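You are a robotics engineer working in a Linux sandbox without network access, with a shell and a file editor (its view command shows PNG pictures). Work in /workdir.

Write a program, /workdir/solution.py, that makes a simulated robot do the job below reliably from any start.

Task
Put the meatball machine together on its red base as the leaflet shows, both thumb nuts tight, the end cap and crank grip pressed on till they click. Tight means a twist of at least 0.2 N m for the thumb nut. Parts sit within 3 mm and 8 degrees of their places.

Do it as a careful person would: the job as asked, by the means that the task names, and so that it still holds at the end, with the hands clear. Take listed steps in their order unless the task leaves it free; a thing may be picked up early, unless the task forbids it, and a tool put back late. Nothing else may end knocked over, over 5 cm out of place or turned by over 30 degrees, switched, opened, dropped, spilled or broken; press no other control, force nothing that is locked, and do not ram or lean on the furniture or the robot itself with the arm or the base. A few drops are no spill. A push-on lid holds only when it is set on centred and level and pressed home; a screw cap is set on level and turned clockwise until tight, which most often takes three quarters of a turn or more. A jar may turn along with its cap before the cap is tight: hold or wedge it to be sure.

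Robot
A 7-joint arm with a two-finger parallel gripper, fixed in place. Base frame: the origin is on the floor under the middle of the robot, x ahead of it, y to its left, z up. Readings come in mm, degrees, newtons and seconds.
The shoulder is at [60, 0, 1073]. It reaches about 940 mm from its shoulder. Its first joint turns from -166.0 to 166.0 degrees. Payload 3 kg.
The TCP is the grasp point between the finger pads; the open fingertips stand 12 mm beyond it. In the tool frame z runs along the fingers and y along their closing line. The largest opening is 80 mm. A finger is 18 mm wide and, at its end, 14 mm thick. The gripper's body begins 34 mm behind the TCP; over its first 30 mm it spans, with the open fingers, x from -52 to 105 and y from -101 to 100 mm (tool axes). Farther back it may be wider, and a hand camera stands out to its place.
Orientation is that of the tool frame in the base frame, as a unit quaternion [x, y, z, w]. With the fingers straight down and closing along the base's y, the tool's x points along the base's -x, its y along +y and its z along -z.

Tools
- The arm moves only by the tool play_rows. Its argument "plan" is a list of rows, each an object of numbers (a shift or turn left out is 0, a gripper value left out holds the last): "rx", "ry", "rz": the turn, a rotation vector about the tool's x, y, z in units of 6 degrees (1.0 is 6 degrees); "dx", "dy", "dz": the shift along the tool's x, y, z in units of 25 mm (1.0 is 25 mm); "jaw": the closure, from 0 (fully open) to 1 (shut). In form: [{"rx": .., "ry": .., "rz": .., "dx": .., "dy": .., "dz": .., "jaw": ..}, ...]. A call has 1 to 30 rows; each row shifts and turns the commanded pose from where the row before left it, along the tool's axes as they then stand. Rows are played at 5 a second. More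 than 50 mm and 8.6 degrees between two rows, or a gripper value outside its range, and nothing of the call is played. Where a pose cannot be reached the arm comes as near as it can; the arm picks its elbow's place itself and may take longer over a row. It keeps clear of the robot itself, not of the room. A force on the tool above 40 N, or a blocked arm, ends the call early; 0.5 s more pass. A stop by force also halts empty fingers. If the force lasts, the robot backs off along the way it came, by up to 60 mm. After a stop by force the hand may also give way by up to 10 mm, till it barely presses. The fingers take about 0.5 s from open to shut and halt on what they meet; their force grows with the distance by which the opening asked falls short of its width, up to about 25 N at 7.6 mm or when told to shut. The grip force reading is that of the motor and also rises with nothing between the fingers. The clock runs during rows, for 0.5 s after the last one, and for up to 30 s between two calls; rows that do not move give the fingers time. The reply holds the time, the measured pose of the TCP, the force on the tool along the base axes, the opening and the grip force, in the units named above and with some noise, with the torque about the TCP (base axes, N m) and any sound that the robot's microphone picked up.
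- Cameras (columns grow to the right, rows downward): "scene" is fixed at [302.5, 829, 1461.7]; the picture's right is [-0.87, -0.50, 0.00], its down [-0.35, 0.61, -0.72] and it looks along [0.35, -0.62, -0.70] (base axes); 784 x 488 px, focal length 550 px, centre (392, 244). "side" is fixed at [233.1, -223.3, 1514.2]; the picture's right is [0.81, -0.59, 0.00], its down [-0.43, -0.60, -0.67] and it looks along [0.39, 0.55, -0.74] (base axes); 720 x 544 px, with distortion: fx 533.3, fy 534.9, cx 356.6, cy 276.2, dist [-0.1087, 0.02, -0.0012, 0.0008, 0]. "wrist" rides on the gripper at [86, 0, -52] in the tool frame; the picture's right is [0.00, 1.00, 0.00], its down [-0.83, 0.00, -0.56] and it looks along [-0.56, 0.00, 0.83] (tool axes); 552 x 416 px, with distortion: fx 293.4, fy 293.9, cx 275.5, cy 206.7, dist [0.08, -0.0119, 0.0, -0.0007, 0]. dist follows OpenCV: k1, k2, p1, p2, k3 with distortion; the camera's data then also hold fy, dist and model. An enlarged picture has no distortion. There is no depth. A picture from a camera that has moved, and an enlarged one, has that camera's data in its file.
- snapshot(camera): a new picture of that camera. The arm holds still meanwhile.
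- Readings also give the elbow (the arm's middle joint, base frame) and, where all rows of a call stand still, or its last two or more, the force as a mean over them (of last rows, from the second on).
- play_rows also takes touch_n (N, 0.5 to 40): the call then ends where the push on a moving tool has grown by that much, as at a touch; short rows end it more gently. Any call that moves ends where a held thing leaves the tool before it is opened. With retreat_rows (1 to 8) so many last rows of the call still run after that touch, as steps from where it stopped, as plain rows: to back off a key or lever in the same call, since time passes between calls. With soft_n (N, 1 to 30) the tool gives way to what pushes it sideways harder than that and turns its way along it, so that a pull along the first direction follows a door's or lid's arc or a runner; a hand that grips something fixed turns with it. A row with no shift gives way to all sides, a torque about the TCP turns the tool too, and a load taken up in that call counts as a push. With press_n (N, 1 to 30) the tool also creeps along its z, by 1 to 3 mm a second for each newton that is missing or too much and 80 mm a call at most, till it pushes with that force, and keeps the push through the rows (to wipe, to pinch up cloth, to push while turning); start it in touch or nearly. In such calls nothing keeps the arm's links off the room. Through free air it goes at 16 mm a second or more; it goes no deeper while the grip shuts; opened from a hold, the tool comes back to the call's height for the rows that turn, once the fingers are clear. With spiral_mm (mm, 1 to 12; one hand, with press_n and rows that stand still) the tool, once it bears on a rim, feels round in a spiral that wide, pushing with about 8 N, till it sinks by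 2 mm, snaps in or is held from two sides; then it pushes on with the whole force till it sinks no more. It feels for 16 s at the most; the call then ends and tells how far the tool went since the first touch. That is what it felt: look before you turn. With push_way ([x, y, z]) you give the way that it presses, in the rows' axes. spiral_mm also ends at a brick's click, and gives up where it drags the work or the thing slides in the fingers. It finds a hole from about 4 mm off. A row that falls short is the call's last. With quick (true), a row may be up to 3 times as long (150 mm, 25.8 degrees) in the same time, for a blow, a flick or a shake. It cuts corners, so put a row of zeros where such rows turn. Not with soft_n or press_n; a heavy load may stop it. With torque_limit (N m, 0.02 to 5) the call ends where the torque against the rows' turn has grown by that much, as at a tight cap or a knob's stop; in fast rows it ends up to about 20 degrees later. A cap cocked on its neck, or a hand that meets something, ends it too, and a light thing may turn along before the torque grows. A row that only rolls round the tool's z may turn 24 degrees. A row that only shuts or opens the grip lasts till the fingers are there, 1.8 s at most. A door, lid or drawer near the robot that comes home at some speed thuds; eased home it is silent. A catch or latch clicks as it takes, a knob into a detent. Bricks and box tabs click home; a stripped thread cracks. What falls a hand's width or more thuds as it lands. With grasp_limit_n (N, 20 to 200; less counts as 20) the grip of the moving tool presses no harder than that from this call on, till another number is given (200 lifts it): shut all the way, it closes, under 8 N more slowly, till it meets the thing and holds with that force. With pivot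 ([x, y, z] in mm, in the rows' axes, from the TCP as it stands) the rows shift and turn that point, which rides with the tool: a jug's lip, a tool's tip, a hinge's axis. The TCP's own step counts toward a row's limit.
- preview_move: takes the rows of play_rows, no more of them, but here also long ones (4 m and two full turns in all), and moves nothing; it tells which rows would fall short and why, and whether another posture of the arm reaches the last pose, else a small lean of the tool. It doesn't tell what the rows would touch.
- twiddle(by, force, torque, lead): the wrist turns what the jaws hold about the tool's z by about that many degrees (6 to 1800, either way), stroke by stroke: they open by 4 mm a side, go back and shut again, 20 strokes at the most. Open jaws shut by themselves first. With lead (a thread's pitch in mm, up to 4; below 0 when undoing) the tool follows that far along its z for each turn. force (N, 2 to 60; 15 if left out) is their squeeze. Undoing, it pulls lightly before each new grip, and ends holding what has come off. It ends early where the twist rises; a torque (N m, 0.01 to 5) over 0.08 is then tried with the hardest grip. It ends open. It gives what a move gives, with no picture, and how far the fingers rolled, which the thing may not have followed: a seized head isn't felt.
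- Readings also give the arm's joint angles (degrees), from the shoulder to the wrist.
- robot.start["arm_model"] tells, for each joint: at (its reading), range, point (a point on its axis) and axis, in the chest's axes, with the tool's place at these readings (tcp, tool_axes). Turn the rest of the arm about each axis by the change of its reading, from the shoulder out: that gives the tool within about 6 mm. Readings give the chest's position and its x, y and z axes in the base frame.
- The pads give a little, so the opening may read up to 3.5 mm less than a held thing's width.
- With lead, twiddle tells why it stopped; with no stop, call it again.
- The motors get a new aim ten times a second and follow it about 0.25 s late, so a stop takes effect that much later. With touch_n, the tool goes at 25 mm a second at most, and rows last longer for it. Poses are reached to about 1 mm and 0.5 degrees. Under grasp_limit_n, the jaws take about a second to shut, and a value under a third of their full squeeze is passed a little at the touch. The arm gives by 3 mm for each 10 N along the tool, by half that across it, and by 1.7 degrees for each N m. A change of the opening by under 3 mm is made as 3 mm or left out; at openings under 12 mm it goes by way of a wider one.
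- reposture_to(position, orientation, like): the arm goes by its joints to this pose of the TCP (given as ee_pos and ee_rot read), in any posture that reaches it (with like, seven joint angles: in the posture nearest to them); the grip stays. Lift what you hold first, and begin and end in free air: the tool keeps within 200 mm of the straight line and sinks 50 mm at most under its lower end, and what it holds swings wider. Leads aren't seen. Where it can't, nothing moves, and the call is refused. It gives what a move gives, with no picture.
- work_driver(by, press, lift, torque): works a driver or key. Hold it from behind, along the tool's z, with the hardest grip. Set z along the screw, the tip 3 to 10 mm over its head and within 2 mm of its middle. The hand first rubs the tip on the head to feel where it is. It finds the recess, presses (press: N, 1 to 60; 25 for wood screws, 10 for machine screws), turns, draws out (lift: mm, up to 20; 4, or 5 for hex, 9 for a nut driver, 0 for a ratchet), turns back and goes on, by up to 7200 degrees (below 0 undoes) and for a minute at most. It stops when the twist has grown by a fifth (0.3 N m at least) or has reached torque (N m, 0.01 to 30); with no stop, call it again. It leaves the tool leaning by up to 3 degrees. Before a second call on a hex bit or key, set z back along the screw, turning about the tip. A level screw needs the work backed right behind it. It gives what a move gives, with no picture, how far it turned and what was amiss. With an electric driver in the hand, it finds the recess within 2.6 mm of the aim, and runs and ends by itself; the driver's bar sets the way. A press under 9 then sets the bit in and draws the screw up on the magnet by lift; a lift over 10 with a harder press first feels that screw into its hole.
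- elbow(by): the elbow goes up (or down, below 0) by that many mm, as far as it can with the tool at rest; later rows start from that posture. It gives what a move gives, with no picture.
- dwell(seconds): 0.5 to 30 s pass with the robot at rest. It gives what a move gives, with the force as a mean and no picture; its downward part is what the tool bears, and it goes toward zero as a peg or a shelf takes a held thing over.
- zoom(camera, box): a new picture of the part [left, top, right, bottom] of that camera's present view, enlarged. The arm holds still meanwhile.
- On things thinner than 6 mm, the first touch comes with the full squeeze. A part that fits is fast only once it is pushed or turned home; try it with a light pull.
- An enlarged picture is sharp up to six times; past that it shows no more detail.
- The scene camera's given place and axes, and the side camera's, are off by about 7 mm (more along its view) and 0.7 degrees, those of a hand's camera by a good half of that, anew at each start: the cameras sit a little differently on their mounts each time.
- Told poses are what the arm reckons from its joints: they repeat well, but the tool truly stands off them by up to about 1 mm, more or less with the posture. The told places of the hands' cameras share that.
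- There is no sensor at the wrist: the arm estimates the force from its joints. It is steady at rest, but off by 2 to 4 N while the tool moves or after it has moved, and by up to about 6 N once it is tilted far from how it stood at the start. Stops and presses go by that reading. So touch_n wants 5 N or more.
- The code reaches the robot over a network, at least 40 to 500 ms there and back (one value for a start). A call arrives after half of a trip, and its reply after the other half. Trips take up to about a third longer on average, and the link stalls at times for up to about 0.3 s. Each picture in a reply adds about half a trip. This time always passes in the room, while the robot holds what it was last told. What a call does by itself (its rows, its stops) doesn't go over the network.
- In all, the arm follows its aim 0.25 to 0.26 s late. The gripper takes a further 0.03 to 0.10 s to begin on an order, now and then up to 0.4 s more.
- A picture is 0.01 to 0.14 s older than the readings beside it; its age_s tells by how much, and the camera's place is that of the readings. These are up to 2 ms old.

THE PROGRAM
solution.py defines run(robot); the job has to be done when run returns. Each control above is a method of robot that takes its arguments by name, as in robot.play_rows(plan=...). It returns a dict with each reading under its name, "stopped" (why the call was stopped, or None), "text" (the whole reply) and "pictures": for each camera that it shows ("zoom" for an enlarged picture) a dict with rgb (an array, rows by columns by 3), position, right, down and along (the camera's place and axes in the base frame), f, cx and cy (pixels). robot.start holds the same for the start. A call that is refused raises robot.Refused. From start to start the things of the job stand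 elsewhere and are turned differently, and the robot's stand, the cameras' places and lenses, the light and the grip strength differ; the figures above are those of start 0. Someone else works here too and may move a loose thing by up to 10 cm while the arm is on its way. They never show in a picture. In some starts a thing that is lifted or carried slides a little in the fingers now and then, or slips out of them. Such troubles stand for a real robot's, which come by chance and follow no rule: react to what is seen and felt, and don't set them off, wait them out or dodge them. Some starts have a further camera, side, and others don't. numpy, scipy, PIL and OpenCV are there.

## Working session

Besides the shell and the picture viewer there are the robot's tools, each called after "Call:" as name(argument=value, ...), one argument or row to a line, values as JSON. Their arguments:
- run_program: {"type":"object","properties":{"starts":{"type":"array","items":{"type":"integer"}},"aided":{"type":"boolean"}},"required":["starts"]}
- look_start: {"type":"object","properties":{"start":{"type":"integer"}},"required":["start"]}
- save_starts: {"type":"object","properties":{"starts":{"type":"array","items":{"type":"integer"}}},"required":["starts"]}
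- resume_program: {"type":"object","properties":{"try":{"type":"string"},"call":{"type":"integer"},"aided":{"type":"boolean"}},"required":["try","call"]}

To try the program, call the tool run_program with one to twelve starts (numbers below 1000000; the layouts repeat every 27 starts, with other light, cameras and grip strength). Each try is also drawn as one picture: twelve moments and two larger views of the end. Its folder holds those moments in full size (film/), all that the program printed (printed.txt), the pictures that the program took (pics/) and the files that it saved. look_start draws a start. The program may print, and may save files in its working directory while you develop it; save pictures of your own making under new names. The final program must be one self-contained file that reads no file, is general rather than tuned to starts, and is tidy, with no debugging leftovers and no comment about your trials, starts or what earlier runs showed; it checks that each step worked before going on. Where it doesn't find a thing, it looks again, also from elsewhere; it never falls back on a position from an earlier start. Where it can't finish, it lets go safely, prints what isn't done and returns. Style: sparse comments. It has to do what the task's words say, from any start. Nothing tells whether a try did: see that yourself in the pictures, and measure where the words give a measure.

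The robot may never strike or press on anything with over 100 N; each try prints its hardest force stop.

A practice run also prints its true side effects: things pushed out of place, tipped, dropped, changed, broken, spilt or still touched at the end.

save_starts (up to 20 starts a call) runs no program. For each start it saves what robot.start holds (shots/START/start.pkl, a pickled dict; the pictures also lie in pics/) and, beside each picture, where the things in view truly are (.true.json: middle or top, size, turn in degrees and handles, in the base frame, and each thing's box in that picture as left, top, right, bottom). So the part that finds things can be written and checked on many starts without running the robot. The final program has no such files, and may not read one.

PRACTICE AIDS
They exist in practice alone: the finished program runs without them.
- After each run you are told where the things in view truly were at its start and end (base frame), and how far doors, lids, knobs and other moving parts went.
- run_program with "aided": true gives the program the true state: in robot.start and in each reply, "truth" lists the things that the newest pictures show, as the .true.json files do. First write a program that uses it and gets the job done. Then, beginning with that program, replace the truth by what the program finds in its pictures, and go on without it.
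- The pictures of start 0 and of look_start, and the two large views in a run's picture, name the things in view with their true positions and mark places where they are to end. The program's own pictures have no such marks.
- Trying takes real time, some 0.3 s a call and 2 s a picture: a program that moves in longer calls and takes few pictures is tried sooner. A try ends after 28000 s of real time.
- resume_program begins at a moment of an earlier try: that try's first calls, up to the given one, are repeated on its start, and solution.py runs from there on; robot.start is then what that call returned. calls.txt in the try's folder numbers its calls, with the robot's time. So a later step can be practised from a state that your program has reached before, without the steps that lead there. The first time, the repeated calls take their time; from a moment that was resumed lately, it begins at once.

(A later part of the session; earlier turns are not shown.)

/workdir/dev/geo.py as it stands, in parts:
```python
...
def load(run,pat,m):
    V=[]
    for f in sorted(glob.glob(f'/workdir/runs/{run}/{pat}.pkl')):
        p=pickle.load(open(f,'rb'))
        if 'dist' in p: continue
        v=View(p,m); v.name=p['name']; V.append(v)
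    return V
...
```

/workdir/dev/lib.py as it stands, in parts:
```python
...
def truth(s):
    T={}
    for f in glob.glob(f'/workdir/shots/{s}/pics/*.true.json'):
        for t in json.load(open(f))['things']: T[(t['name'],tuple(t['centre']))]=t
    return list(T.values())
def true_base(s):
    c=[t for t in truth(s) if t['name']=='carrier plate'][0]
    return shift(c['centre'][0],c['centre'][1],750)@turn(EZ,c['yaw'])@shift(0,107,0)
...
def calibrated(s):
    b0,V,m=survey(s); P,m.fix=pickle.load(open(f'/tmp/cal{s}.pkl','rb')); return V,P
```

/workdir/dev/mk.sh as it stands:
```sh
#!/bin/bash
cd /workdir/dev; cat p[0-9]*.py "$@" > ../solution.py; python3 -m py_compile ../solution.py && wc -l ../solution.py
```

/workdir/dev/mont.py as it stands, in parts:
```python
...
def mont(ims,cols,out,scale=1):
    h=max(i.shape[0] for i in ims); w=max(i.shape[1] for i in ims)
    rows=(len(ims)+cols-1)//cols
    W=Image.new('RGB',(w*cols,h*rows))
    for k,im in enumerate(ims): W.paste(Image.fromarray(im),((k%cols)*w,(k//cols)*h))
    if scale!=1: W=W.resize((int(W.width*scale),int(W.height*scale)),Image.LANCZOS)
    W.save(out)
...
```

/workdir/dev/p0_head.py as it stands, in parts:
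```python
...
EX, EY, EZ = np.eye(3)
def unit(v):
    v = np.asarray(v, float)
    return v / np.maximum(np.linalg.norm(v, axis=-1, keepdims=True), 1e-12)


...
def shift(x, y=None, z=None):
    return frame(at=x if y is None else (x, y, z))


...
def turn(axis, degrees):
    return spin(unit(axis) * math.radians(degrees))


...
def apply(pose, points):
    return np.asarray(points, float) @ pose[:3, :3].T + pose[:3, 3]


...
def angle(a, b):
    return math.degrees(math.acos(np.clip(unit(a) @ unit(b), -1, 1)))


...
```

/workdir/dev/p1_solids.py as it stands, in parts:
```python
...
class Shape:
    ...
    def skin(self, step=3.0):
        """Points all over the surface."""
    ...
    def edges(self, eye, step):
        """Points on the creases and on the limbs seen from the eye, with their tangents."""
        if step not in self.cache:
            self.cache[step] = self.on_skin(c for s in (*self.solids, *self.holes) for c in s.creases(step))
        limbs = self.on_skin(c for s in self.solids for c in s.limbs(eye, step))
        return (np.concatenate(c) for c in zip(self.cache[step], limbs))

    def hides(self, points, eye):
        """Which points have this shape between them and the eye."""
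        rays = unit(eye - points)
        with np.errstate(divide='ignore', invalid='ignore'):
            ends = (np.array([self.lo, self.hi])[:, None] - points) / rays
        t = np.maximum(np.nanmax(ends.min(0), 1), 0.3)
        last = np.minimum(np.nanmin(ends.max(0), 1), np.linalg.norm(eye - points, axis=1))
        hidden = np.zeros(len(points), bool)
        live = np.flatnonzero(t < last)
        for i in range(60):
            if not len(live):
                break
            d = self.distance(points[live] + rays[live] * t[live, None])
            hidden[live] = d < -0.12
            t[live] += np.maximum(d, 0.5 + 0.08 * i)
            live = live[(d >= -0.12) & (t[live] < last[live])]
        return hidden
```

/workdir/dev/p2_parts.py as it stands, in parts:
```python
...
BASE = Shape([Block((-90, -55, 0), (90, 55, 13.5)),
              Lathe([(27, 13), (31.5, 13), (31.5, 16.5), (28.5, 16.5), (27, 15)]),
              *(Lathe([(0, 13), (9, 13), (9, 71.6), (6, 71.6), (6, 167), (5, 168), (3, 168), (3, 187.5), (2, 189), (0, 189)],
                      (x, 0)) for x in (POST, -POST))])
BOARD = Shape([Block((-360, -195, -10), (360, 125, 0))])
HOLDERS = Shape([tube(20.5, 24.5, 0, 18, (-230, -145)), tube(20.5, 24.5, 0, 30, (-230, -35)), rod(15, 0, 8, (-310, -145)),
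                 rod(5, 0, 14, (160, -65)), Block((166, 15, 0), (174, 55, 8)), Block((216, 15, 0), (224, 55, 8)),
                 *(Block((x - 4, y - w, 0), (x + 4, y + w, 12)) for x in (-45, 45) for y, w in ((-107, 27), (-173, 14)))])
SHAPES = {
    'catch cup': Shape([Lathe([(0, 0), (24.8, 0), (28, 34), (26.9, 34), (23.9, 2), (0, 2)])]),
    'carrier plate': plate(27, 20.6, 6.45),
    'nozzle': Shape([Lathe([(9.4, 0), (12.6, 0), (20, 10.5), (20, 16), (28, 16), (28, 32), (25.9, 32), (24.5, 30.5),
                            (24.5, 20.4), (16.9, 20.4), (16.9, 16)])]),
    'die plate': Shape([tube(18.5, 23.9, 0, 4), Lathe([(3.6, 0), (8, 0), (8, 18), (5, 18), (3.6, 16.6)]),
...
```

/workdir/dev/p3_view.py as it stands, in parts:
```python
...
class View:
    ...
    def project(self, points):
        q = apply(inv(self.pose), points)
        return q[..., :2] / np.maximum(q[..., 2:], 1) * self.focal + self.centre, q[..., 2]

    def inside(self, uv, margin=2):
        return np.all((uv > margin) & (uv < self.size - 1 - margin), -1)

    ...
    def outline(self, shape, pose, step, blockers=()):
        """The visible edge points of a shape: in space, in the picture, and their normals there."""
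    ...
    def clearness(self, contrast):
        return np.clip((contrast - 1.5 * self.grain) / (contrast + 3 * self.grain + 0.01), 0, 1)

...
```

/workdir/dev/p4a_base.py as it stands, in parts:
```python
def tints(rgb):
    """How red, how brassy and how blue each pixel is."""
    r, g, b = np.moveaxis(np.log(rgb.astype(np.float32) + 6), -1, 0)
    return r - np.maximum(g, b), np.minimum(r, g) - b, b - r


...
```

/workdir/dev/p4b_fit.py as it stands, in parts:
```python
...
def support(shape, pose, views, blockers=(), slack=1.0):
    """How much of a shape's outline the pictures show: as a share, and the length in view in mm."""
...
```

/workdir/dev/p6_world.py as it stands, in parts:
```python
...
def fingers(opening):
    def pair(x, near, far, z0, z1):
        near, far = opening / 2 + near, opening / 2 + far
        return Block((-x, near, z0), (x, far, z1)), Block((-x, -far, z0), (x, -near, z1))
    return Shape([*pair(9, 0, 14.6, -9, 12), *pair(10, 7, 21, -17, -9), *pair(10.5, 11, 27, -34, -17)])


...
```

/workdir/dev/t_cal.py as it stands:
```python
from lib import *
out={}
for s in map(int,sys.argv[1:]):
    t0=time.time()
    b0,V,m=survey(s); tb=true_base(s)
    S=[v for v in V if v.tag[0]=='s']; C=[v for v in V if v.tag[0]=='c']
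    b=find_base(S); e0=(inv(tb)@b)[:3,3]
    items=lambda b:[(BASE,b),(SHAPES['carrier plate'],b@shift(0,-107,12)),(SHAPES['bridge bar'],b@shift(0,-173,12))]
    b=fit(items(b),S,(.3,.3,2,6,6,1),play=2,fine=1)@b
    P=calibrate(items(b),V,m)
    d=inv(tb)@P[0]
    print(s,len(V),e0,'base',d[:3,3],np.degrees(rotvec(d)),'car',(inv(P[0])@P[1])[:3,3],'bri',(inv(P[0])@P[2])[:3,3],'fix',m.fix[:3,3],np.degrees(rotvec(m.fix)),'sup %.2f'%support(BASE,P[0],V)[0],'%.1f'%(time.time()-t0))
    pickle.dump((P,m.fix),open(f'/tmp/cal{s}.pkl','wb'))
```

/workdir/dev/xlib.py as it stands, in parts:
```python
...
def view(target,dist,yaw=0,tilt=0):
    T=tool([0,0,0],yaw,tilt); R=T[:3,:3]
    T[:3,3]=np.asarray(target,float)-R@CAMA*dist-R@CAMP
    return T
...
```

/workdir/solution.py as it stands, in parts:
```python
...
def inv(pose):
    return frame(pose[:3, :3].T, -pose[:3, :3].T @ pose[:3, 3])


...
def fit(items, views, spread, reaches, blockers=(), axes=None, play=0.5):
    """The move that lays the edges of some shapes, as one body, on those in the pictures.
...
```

View /tmp/a.png

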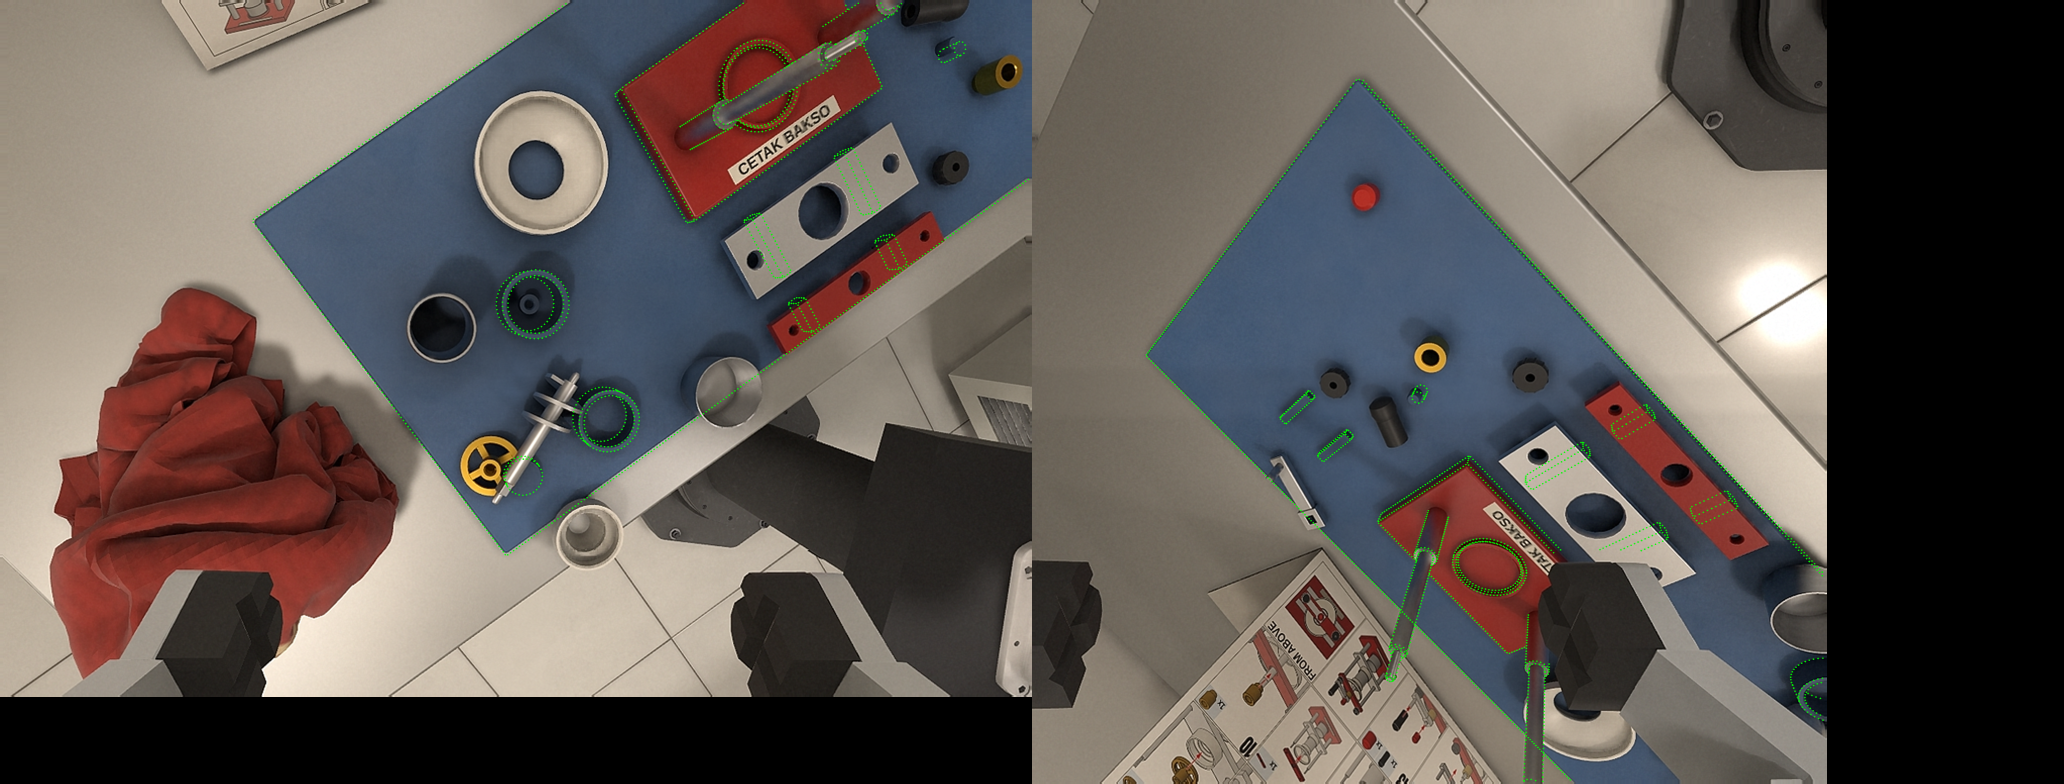

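```bash
cd /workdir/dev; cat > p4c_search.py <<'EOF'
# ---------------------------------------------------------------- finding loose parts

class Chart:
    """A view's edges by direction, blurred, and without those of the things that are known."""
    BINS, GRID, PAD = 12, 1.5, 90

    def __init__(self, view, distance):
        self.view = view
        self.scale = min(1, distance / view.focal[0] / self.GRID)
        gx, gy = view.slopes
        a, b = np.sum(gx * gx - gy * gy, 2), np.sum(2 * gx * gy, 2)
        power = np.hypot(a, b) + 1e-12
        clear = view.clearness(np.sqrt(power)) / power ** 2
        spread = cv2.getStructuringElement(cv2.MORPH_ELLIPSE, (2 * round(0.7 / self.scale) + 1,) * 2)
        maps = []
        for double in np.arange(self.BINS) * 2 * np.pi / self.BINS:
            along = np.maximum(a * math.cos(double) + b * math.sin(double), 0) ** 2 * clear
            small = cv2.resize(cv2.dilate(along, spread), None, fx=self.scale, fy=self.scale, interpolation=cv2.INTER_AREA)
            maps.append(cv2.GaussianBlur(small, (0, 0), 0.7))
        maps = np.array(maps)
        maps = np.maximum(maps - 0.7 * cv2.GaussianBlur(maps.mean(0), (0, 0), 4), 0)
        self.maps = np.pad((maps * 255).astype(np.uint8), ((0, 0), (self.PAD,) * 2, (self.PAD,) * 2))
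        self.open = np.pad(np.ones(maps.shape[1:], np.uint8), self.PAD)
        for shape, pose in view.blockers:
            self.cover(shape, pose, self.open)
        self.maps *= self.open

    def pixels(self, points):
        return (self.view.project(points)[0] + 0.5) * self.scale - 0.5 + self.PAD

    def bins(self, along):
        return np.round(np.arctan2(along[..., 0], -along[..., 1]) / np.pi * self.BINS).astype(int) % self.BINS

    def cover(self, shape, pose, image):
        points = apply(pose, shape.skin())
        points = points[self.view.project(points)[1] > 10]
        if len(points):
            size = 2 * math.ceil(1.5 * self.scale * self.view.focal[0] / self.view.project(points)[1].min()) + 1
            u, v = np.clip(np.round(self.pixels(points)).astype(int), 0, np.array(image.shape[::-1]) - 1).T
            mask = np.zeros_like(image)
            mask[v, u] = 1
            image[cv2.dilate(mask, np.ones((size, size), np.uint8)) > 0] = 0

    def explain(self, shape, pose, solid):
        """Takes a thing's edges out, or all that its picture covers."""
        keep = np.ones_like(self.maps[:1] if solid else self.maps)
        if solid:
            self.cover(shape, pose, keep[0])
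        else:
            points, _, normals = self.view.outline(shape, pose, 1.5)
            for (u, v), k in zip(np.round(self.pixels(points)).astype(int), self.bins(normals[:, ::-1] * (1, -1))):
                keep[np.arange(k - 2, k + 3) % self.BINS, v - 2:v + 3, u - 2:u + 3] = 0
        self.maps *= keep

    def holds(self, point, margin):
        uv = np.round(self.pixels(point)).astype(int)
        return self.view.inside(self.view.project(point)[0], margin / self.scale) and self.open[uv[1], uv[0]]

    def patch(self, places):
        uv = np.round(self.pixels(places)).astype(int)
        return uv, uv.min(0), np.ptp(uv, axis=0) + 1

    def busy(self, places):
        _, (u, v), (w, h) = self.patch(places)
        return np.count_nonzero(self.maps[:, v:v + h, u:u + w].max(0) > 90)

    def scores(self, shape, rests, places):
        """For each way of resting and each place, how much of the shape's outline is there."""
        middle = places.mean(0)
        eyes = unit(self.view.pose[:3, 3] - middle) @ rests[:, :3, :3]
        sketch = np.array([shape.sketch(eye) for eye in eyes]) @ rests[:, None, :3, :3].transpose(0, 1, 3, 2)
        points = sketch[:, 0] + rests[:, None, :3, 3] + middle
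        at = self.pixels(points)
        bins = self.bins(self.pixels(points + 0.1 * sketch[:, 1]) - at)
        uv, corner, size = self.patch(places)
        windows = np.lib.stride_tricks.sliding_window_view(self.maps, size[::-1], (1, 2))
        at = np.clip(np.round(at - self.pixels(middle) + corner).astype(int), 0, np.array(windows.shape[2:0:-1]) - 1)
        sums = np.array([windows[k, p[:, 1], p[:, 0]].sum(0, dtype=np.uint16).ravel() for k, p in zip(bins, at)])
        return sums[:, (uv - corner) @ (1, size[0])] * np.float32(1 / 255 / at.shape[1])


@functools.cache
def rests_of(kind, usual):
    """Ways in which a part may lie, as poses with its middle over the origin and its lowest point at zero."""
    shape, (tilts, rolls) = SHAPES[kind], RESTS[kind][not usual]
    rests = []
    for tilt, roll in itertools.product(tilts, rolls):
        count = shape.reach * (math.sin(math.radians(tilt)) if kind in ROUND else 1)
        for yaw in np.linspace(0, 360, max(1, round(count)), endpoint=False):
            pose = turn(EZ, yaw) @ turn(EY, tilt) @ turn(EZ, roll) @ shift(-shape.middle)
            rests.append(shift(0, 0, -apply(pose, shape.skin())[:, 2].min()) @ pose)
    return np.array(rests)


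def candidates(kind, rests, charts, cells, count):
    """The likeliest poses of a part in some cells, each given as the places in it."""
    found = []
    for places in cells:
        middle = places.mean(0)
        seeing = sorted((c for c in charts if c.holds(middle, 25)), key=lambda c: np.linalg.norm(c.view.pose[:3, 3] - middle))[:4]
        if sum(c.busy(places) > 15 for c in seeing) < max(2, len(seeing) - 1):
            continue
        for some in np.array_split(rests, len(rests) // 200 + 1):
            score = sum(c.scores(SHAPES[kind], some, places) for c in seeing) / (len(seeing) + 0.3)
            rest, place = np.unravel_index(score.argmax(), score.shape)
            found.append((score[rest, place], shift(places[place]) @ some[rest]))
    return sorted(found, key=lambda f: -f[0])[:count]


def cells_over(base, lo, hi, heights=range(-10, 15, 4), size=60):
    block = np.array(list(itertools.product(*[np.arange(0, size, 2.5)] * 2, heights)))
    return [apply(base, block + (x, y, 0)) for x in np.arange(lo[0], hi[0], size) for y in np.arange(lo[1], hi[1], size)]


EOF
python3 - <<'EOF'
s=open('p1_solids.py').read()
s=s.replace('''    def hides(self, points, eye):''','''    def sketch(self, way, count=64):
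        """A fixed number of the edge points, and their tangents, that show from about this direction."""
        key = tuple(np.round(way * 5).astype(int))
        if key not in self.cache:
            eye = self.middle + 500 * unit(key)
            points, tangents = self.edges(eye, 1.0)
            keep = np.flatnonzero(np.abs(tangents @ unit(key)) < 0.95)[::max(1, len(points) // 500)]
            keep = keep[~self.hides(points[keep], eye)]
            self.cache[key] = np.array([points, tangents])[:, keep[np.linspace(0, len(keep) - 1, count).astype(int)]]
        return self.cache[key]

    def hides(self, points, eye):''')
open('p1_solids.py','w').write(s)
s=open('p2_parts.py').read()
s=s.rstrip('\n')+'''
ROUND = ('catch cup', 'nozzle', 'barrel', 'hopper', 'bearing bush', 'thumb nut', 'end cap', 'crank grip')
# Tilts, and rolls about the part's own axis, in which it is looked for: the usual ones, then the others.
RESTS = {
    'hopper': (((0, 8), (0,)), ((16, 24, 32, 150, 160, 170, 180), (0,))),
    'die plate': (((0, 14), (0, 30, 60)), ((28, 42, 90, 140, 155, 170), (0, 30, 60))),
    'nozzle': (((0, 12), (0,)), ((24, 36, 48, 60, 75, 90, 110, 165, 180), (0,))),
    'barrel': (((0, 12), (0,)), ((24, 78, 90, 102), (0,))),
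    'catch cup': (((0, 12), (0,)), ((24, 36, 72, 84, 96, 165, 180), (0,))),
    'bearing bush': (((0,), (0,)), ((25, 70, 90, 110, 155, 180), (0,))),
    'thumb nut': (((0,), (0,)), ((25, 60, 90, 155, 180), (0,))),
    'end cap': (((0, 90), (0,)), ((25, 60, 120, 155, 180), (0,))),
    'crank grip': (((0, 86), (0,)), ((20, 68, 104, 180), (0,))),
    'crank': (((0,), (0,)), ((-12, 12, 90, 160, 200), (0, 90, 270))),
    'feed spindle': (((0, 100), (0, 90, 180, 270)), ((15, 80, 90, 110), (0, 90, 180, 270))),
    'carrier plate': (((0,), (0,)), ((12, 90), (0, 90))),
    'bridge bar': (((0,), (0,)), ((12, 90), (0, 90))),
}


'''
open('p2_parts.py','w').write(s)
EOF
cat > t_det.py <<'EOF'
from lib import *
for s in map(int,sys.argv[1:]):
    t0=time.time()
    V,P=calibrated(s); V=V[:6]; b=P[0]; TR=truth(s)
    charts=[Chart(v,v.pose[2,3]-750+40) for v in V]
    known=[(BASE,b),(SHAPES['carrier plate'],P[1]),(SHAPES['bridge bar'],P[2])]
    for c in charts:
        for sh,T in known: c.explain(sh,T,True)
        c.explain(BOARD,b,False); c.explain(HOLDERS,b,False)
    cells=cells_over(b,(-450,-270),(450,210))
    print('start',s,'%.1f'%(time.time()-t0))
    for kind in RESTS:
        if kind in('carrier plate','bridge bar'): continue
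        t0=time.time(); sh=SHAPES[kind]
        C=candidates(kind,rests_of(kind,True),charts,cells,4); t1=time.time()
        tr=[t for t in TR if t['name']==kind]; o=''
        for sc,T in C:
            T=fit([(sh,T)],V,(8,8,8,2,2,2),known,fine=.5)@T
            su,L=support(sh,T,V,known)
            e=min(np.linalg.norm(apply(T,sh.middle)-t['centre']) for t in tr)
            o+=f' | {sc:.2f} {su:.2f} e{e:.0f} t{angle(T[:3,2],EZ):.0f}'
        print(f' {kind:13s}',[t['tilt'] for t in tr],o,'  %.1f %.1f'%(t1-t0,time.time()-t1))
EOF
export OMP_NUM_THREADS=1 OPENBLAS_NUM_THREADS=1; python3 t_det.py 0 2 > /tmp/o1 & python3 t_det.py 3 4 >/tmp/o2; wait; cat /tmp/o1 /tmp/o2
```

```text
start 0 0.8
 hopper        [0]  | 0.52 0.59 e2 t0 | 0.45 0.59 e2 t0 | 0.35 0.41 e4 t1 | 0.30 0.35 e5 t1   0.5 0.3
 die plate     [13]  | 0.38 0.52 e2 t13 | 0.34 0.52 e2 t13 | 0.31 0.27 e96 t14 | 0.29 0.33 e3 t6   3.7 0.3
 nozzle        [0]  | 0.53 0.58 e2 t0 | 0.31 0.28 e9 t12 | 0.29 0.29 e147 t1 | 0.27 0.23 e78 t12   0.5 0.3
 barrel        [0]  | 0.44 0.53 e2 t0 | 0.36 0.44 e3 t5 | 0.28 0.24 e76 t2 | 0.23 0.17 e135 t1   0.6 0.2
 catch cup     [0]  | 0.50 0.41 e151 t3 | 0.44 0.46 e1 t0 | 0.26 0.25 e139 t13 | 0.25 0.34 e154 t7   0.6 0.2
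 bearing bush  [0]  | 0.50 0.63 e2 t1 | 0.30 0.28 e136 t1 | 0.28 0.28 e136 t1 | 0.27 0.23 e225 t10   0.4 0.2
 thumb nut     [0, 0]  | 0.48 0.61 e2 t3 | 0.47 0.50 e139 t2 | 0.40 0.64 e2 t2 | 0.40 0.61 e2 t3   0.3 0.2
 end cap       [86]  | 0.45 0.36 e144 t5 | 0.34 0.29 e223 t94 | 0.32 0.22 e209 t84 | 0.32 0.39 e2 t9   0.6 0.2
 crank grip    [86]  | 0.38 0.52 e2 t85 | 0.36 0.23 e233 t2 | 0.30 0.25 e153 t85 | 0.29 0.23 e173 t90   0.8 0.2
 crank         [0]  | 0.43 0.50 e2 t1 | 0.28 0.32 e7 t1 | 0.28 0.29 e362 t5 | 0.28 0.24 e274 t4   1.2 0.3
 feed spindle  [102]  | 0.26 0.22 e247 t2 | 0.26 0.40 e4 t102 | 0.26 0.22 e246 t2 | 0.25 0.16 e170 t0   9.3 0.3
start 2 0.7
 hopper        [0]  | 0.60 0.65 e3 t0 | 0.27 0.24 e15 t8 | 0.23 0.19 e276 t8 | 0.19 0.19 e213 t8   0.5 0.4
 die plate     [11]  | 0.38 0.50 e1 t12 | 0.34 0.50 e1 t12 | 0.29 0.18 e230 t15 | 0.29 0.17 e224 t4   3.4 0.4
 nozzle        [0]  | 0.43 0.57 e1 t0 | 0.35 0.50 e2 t3 | 0.32 0.31 e157 t2 | 0.31 0.24 e209 t11   0.4 0.2
 barrel        [0]  | 0.56 0.59 e2 t0 | 0.25 0.22 e396 t13 | 0.24 0.23 e227 t12 | 0.23 0.15 e119 t14   0.4 0.2
 catch cup     [0]  | 0.47 0.52 e1 t0 | 0.34 0.28 e230 t12 | 0.30 0.34 e158 t2 | 0.29 0.29 e156 t12   0.4 0.2
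 bearing bush  [0]  | 0.56 0.66 e1 t0 | 0.37 0.26 e125 t3 | 0.33 0.32 e93 t4 | 0.32 0.30 e74 t1   0.3 0.2
 thumb nut     [0, 0]  | 0.48 0.64 e2 t1 | 0.47 0.63 e1 t1 | 0.47 0.47 e74 t3 | 0.37 0.27 e152 t4   0.3 0.2
 end cap       [0]  | 0.50 0.73 e1 t0 | 0.45 0.37 e132 t4 | 0.34 0.25 e198 t91 | 0.33 0.35 e557 t86   0.5 0.2
 crank grip    [86]  | 0.46 0.63 e1 t86 | 0.39 0.36 e223 t89 | 0.38 0.25 e75 t2 | 0.32 0.63 e1 t86   0.7 0.2
 crank         [0]  | 0.39 0.52 e2 t2 | 0.30 0.25 e135 t4 | 0.29 0.21 e225 t1 | 0.28 0.25 e291 t1   0.9 0.3
 feed spindle  [90]  | 0.28 0.39 e1 t93 | 0.27 0.28 e3 t101 | 0.27 0.23 e127 t1 | 0.27 0.23 e127 t1   8.5 0.3
start 3 0.8
 hopper        [0]  | 0.58 0.64 e2 t0 | 0.26 0.22 e11 t1 | 0.22 0.16 e406 t9 | 0.20 0.16 e152 t7   0.6 0.3
 die plate     [0]  | 0.36 0.60 e2 t1 | 0.33 0.61 e2 t0 | 0.31 0.20 e223 t11 | 0.30 0.18 e228 t4   4.1 0.4
 nozzle        [26]  | 0.38 0.25 e217 t12 | 0.38 0.34 e3 t14 | 0.35 0.29 e3 t12 | 0.34 0.34 e115 t2   0.6 0.3
 barrel        [0]  | 0.59 0.61 e2 t0 | 0.25 0.22 e109 t2 | 0.24 0.19 e342 t1 | 0.24 0.16 e146 t13   0.6 0.3
 catch cup     [0]  | 0.44 0.51 e2 t1 | 0.38 0.49 e2 t3 | 0.38 0.24 e108 t12 | 0.34 0.31 e125 t13   0.6 0.2
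 bearing bush  [0]  | 0.56 0.57 e2 t1 | 0.40 0.30 e269 t6 | 0.37 0.31 e160 t3 | 0.37 0.58 e2 t1   0.4 0.2
 thumb nut     [0, 0]  | 0.54 0.65 e2 t3 | 0.51 0.48 e105 t3 | 0.41 0.29 e123 t5 | 0.39 0.62 e3 t2   0.4 0.2
 end cap       [0]  | 0.56 0.75 e3 t0 | 0.49 0.34 e268 t5 | 0.38 0.37 e262 t8 | 0.35 0.32 e233 t4   0.7 0.2
 crank grip    [86]  | 0.38 0.28 e68 t2 | 0.38 0.60 e3 t86 | 0.35 0.60 e3 t86 | 0.32 0.33 e169 t83   0.9 0.2
 crank         [0]  | 0.36 0.43 e4 t2 | 0.34 0.43 e4 t3 | 0.32 0.27 e55 t2 | 0.31 0.24 e220 t5   1.2 0.3
 feed spindle  [102]  | 0.33 0.21 e208 t2 | 0.33 0.21 e208 t2 | 0.32 0.60 e2 t102 | 0.32 0.52 e6 t102   10.1 0.3
start 4 0.8
 hopper        [0]  | 0.59 0.62 e1 t0 | 0.22 0.15 e26 t7 | 0.18 0.15 e305 t8 | 0.18 0.14 e360 t8   0.5 0.3
 die plate     [15]  | 0.33 0.54 e1 t15 | 0.32 0.41 e2 t10 | 0.28 0.19 e318 t10 | 0.28 0.15 e312 t4   3.6 0.4
 nozzle        [4]  | 0.37 0.36 e1 t10 | 0.37 0.59 e1 t4 | 0.24 0.20 e144 t11 | 0.23 0.25 e330 t7   0.4 0.3
 barrel        [13]  | 0.38 0.53 e1 t13 | 0.24 0.27 e147 t2 | 0.23 0.18 e524 t12 | 0.22 0.14 e269 t14   0.4 0.2
 catch cup     [0]  | 0.36 0.34 e329 t12 | 0.36 0.41 e328 t7 | 0.36 0.49 e1 t1 | 0.24 0.17 e330 t2   0.5 0.2
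 bearing bush  [0]  | 0.56 0.56 e1 t2 | 0.36 0.26 e94 t4 | 0.29 0.31 e191 t1 | 0.29 0.29 e221 t4   0.3 0.2
 thumb nut     [0, 0]  | 0.47 0.61 e1 t1 | 0.47 0.44 e191 t3 | 0.45 0.63 e1 t2 | 0.36 0.24 e129 t5   0.3 0.2
 end cap       [0]  | 0.50 0.63 e1 t0 | 0.43 0.31 e91 t2 | 0.31 0.30 e609 t86 | 0.30 0.26 e84 t89   0.5 0.2
 crank grip    [87]  | 0.40 0.57 e1 t89 | 0.39 0.57 e1 t89 | 0.35 0.24 e132 t2 | 0.28 0.25 e316 t85   0.7 0.2
 crank         [2]  | 0.42 0.47 e2 t3 | 0.38 0.46 e2 t2 | 0.29 0.28 e242 t0 | 0.28 0.27 e178 t8   1.0 0.3
 feed spindle  [110]  | 0.26 0.19 e195 t2 | 0.26 0.18 e196 t2 | 0.23 0.50 e1 t110 | 0.22 0.20 e56 t0   9.6 0.3
```

```bash
cd /workdir/dev; ls; ls /tmp/cal*.pkl | wc -l
cat > t_true.py <<'EOF'
# fits every part near its true place; stores poses, prints colours
from lib import *
for s in map(int,sys.argv[1:]):
    V,P=calibrated(s); V=V[:6]; b=P[0]; TR=truth(s)
    charts=[Chart(v,v.pose[2,3]-750+40) for v in V]
    known=[(BASE,b),(SHAPES['carrier plate'],P[1]),(SHAPES['bridge bar'],P[2])]
    for c in charts:
        for sh,T in known: c.explain(sh,T,True)
        c.explain(BOARD,b,False); c.explain(HOLDERS,b,False)
    out=[]
    for t in TR:
        kind=t['name']
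        if kind not in RESTS or kind in('carrier plate','bridge bar'): continue
        sh=SHAPES[kind]; c=apply(b@inv(true_base(s)),t['centre']); R=[]
        for yaw in range(0,360,6 if t['tilt']>3 or kind not in ROUND else 360):
            for roll in ((0,) if kind in ROUND else range(0,90,15) if kind=='die plate' else range(0,360,45) if kind=='feed spindle' else range(0,360,15)):
                R.append(turn(EZ,yaw)@turn(EY,t['tilt'])@turn(EZ,roll)@shift(-sh.middle))
        R=np.array(R); places=c+np.array(list(itertools.product((-2,0,2),repeat=3)))
        sc=sum(ch.scores(sh,R,places) for ch in charts if ch.holds(c,20))
        best=(0,None)
        for i in np.argsort(-sc.max(1))[:4]:
            T=shift(places[sc[i].argmax()])@R[i]
            T=fit([(sh,T)],V,(5,5,8,2,2,2),known,fine=.5)@T
            best=max(best,(support(sh,T,V,known)[0],T),key=lambda x:x[0])
        out.append((kind,best[1]))
        if best[0]<.45 or abs(angle(best[1][:3,2],EZ)-t['tilt'])>4: print(s,kind,'%.2f'%best[0],t['tilt'],round(angle(best[1][:3,2],EZ)))
    pickle.dump(out,open(f'/tmp/true{s}.pkl','wb'))
EOF
export OMP_NUM_THREADS=1 OPENBLAS_NUM_THREADS=1; python3 t_true.py 0 1 2 3 4 5 6 > /tmp/o1 & python3 t_true.py 7 8 9 10 11 12 13 >/tmp/o2; wait; cat /tmp/o1 /tmp/o2
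```

```text
d_survey.py
geo.py
lib.py
mk.sh
mont.py
ortho.py
p0_head.py
p1_solids.py
p2_parts.py
p3_view.py
p4a_base.py
p4b_fit.py
p4c_search.py
p5_kin.py
p6_world.py
p7_arm.py
p8_job.py
shapes0.py
t.py
t_cal.py
t_det.py
xlib.py
14
```

```bash
cd /workdir/dev; cat > t.py <<'EOF'
from lib import *
kinds=['catch cup','nozzle','die plate','barrel','feed spindle','hopper','bearing bush','thumb nut','crank','end cap','crank grip']
col={k:[] for k in kinds}; ims={k:[] for k in kinds}; sets={k:[] for k in kinds}
for s in range(14):
    V,P=calibrated(s); V=V[:6]; TT=pickle.load(open(f'/tmp/true{s}.pkl','rb'))
    for kind,T in TT:
        sh=SHAPES[kind]; sets[kind].append((V,T)); c=[]
        for v in V:
            p=sh.skin(); eye=apply(inv(T),v.pose[:3,3]); p=p[::len(p)//150+1]
            p=p[np.sum(sh.normals(p)*unit(eye-p),1)>.4]; p=p[~sh.hides(p,eye)]
            uv,_=v.project(apply(T,p)); uv=uv[v.inside(uv)]
            if len(uv)>5 and not fingers(80).hides(apply(inv(v.tool),T[None,:3,3]),apply(inv(v.tool),v.pose[:3,3]))[0]: c.append(v.rgb[np.round(uv[:,1]).astype(int),np.round(uv[:,0]).astype(int)])
        c=np.concatenate(c); r,br,bl=tints(c)
        col[kind].append([*np.percentile(r,(25,75)),*np.percentile(br,(25,75)),*np.percentile(bl,(25,75)),*np.percentile(c.max(1),(25,50,75))])
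        v=min(V,key=lambda v:np.linalg.norm(v.project(apply(T,sh.middle))[0]-v.size/2)); uv,d=v.project(apply(T,sh.middle)); h=int(sh.reach*1.1*v.focal[0]/d)
        ims[kind].append(cv2.resize(cv2.getRectSubPix(v.rgb,(2*h,2*h),tuple(map(float,uv))),(110,110),interpolation=cv2.INTER_CUBIC))
for k in kinds: print(f'{k:13s}',np.min(col[k],0),'\n'+' '*13,np.max(col[k],0))
mont([im for k in kinds for im in ims[k][:14]],14,'/tmp/a.png')
EOF
python3 t.py
```

```text
catch cup     [ -0.15  -0.1   -0.15  -0.1   -0.16  -0.12  54.    65.   107.  ] 
              [  0.05   0.08   0.06   0.09   0.1    0.15 101.   136.   177.75]
nozzle        [ -0.07  -0.05  -0.07  -0.03  -0.22  -0.17  75.    87.   122.75] 
              [  0.07   0.1    0.12   0.14   0.03   0.07 134.   159.   201.25]
die plate     [  0.09   0.21   0.27   0.98  -1.57  -1.03  58.5   88.5  113.  ] 
              [  0.28   0.39   0.77   1.26  -1.22  -0.37  98.   159.5  189.25]
barrel        [-0.73 -0.19 -0.73 -0.19 -0.06  0.08 30.   40.   76.  ] 
              [ -0.1    0.04  -0.08   0.05   0.19   0.73  60.75  86.5  109.  ]
feed spindle  [ -0.29  -0.08  -0.29  -0.08  -0.16  -0.04  68.    82.5  100.  ] 
              [  0.03   0.08   0.01   0.08   0.08   0.29 111.   142.   194.  ]
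hopper        [ -0.06  -0.04  -0.05  -0.03  -0.21  -0.18 111.   145.   161.  ] 
              [  0.08   0.09   0.11   0.13   0.03   0.05 176.   226.   244.  ]
bearing bush  [-0.19  0.16  0.02  0.74 -1.39 -0.61 29.   33.   69.  ] 
              [  0.02   0.31   0.5    1.09  -0.87  -0.04  56.   105.   167.25]
thumb nut     [-0.31 -0.12 -0.31 -0.12 -0.17 -0.08 23.5  34.   39.  ] 
              [ 0.03  0.08  0.03  0.09  0.12  0.31 50.   65.   82.  ]
crank         [ -0.36  -0.08  -0.36  -0.08  -0.17   0.    69.    94.   121.  ] 
              [ -0.     0.08  -0.02   0.09   0.08   0.36 124.   184.   225.  ]
end cap       [  0.89   1.13  -0.12   0.06  -1.51  -1.2   73.   111.   132.  ] 
              [  1.1    1.32   0.16   0.24  -1.19  -0.9  161.5  206.5  215.75]
crank grip    [-0.25 -0.11 -0.25 -0.11 -0.15 -0.06 24.   30.   36.  ] 
              [ 0.03  0.08  0.06  0.1   0.11  0.25 47.   55.   64.  ]
```

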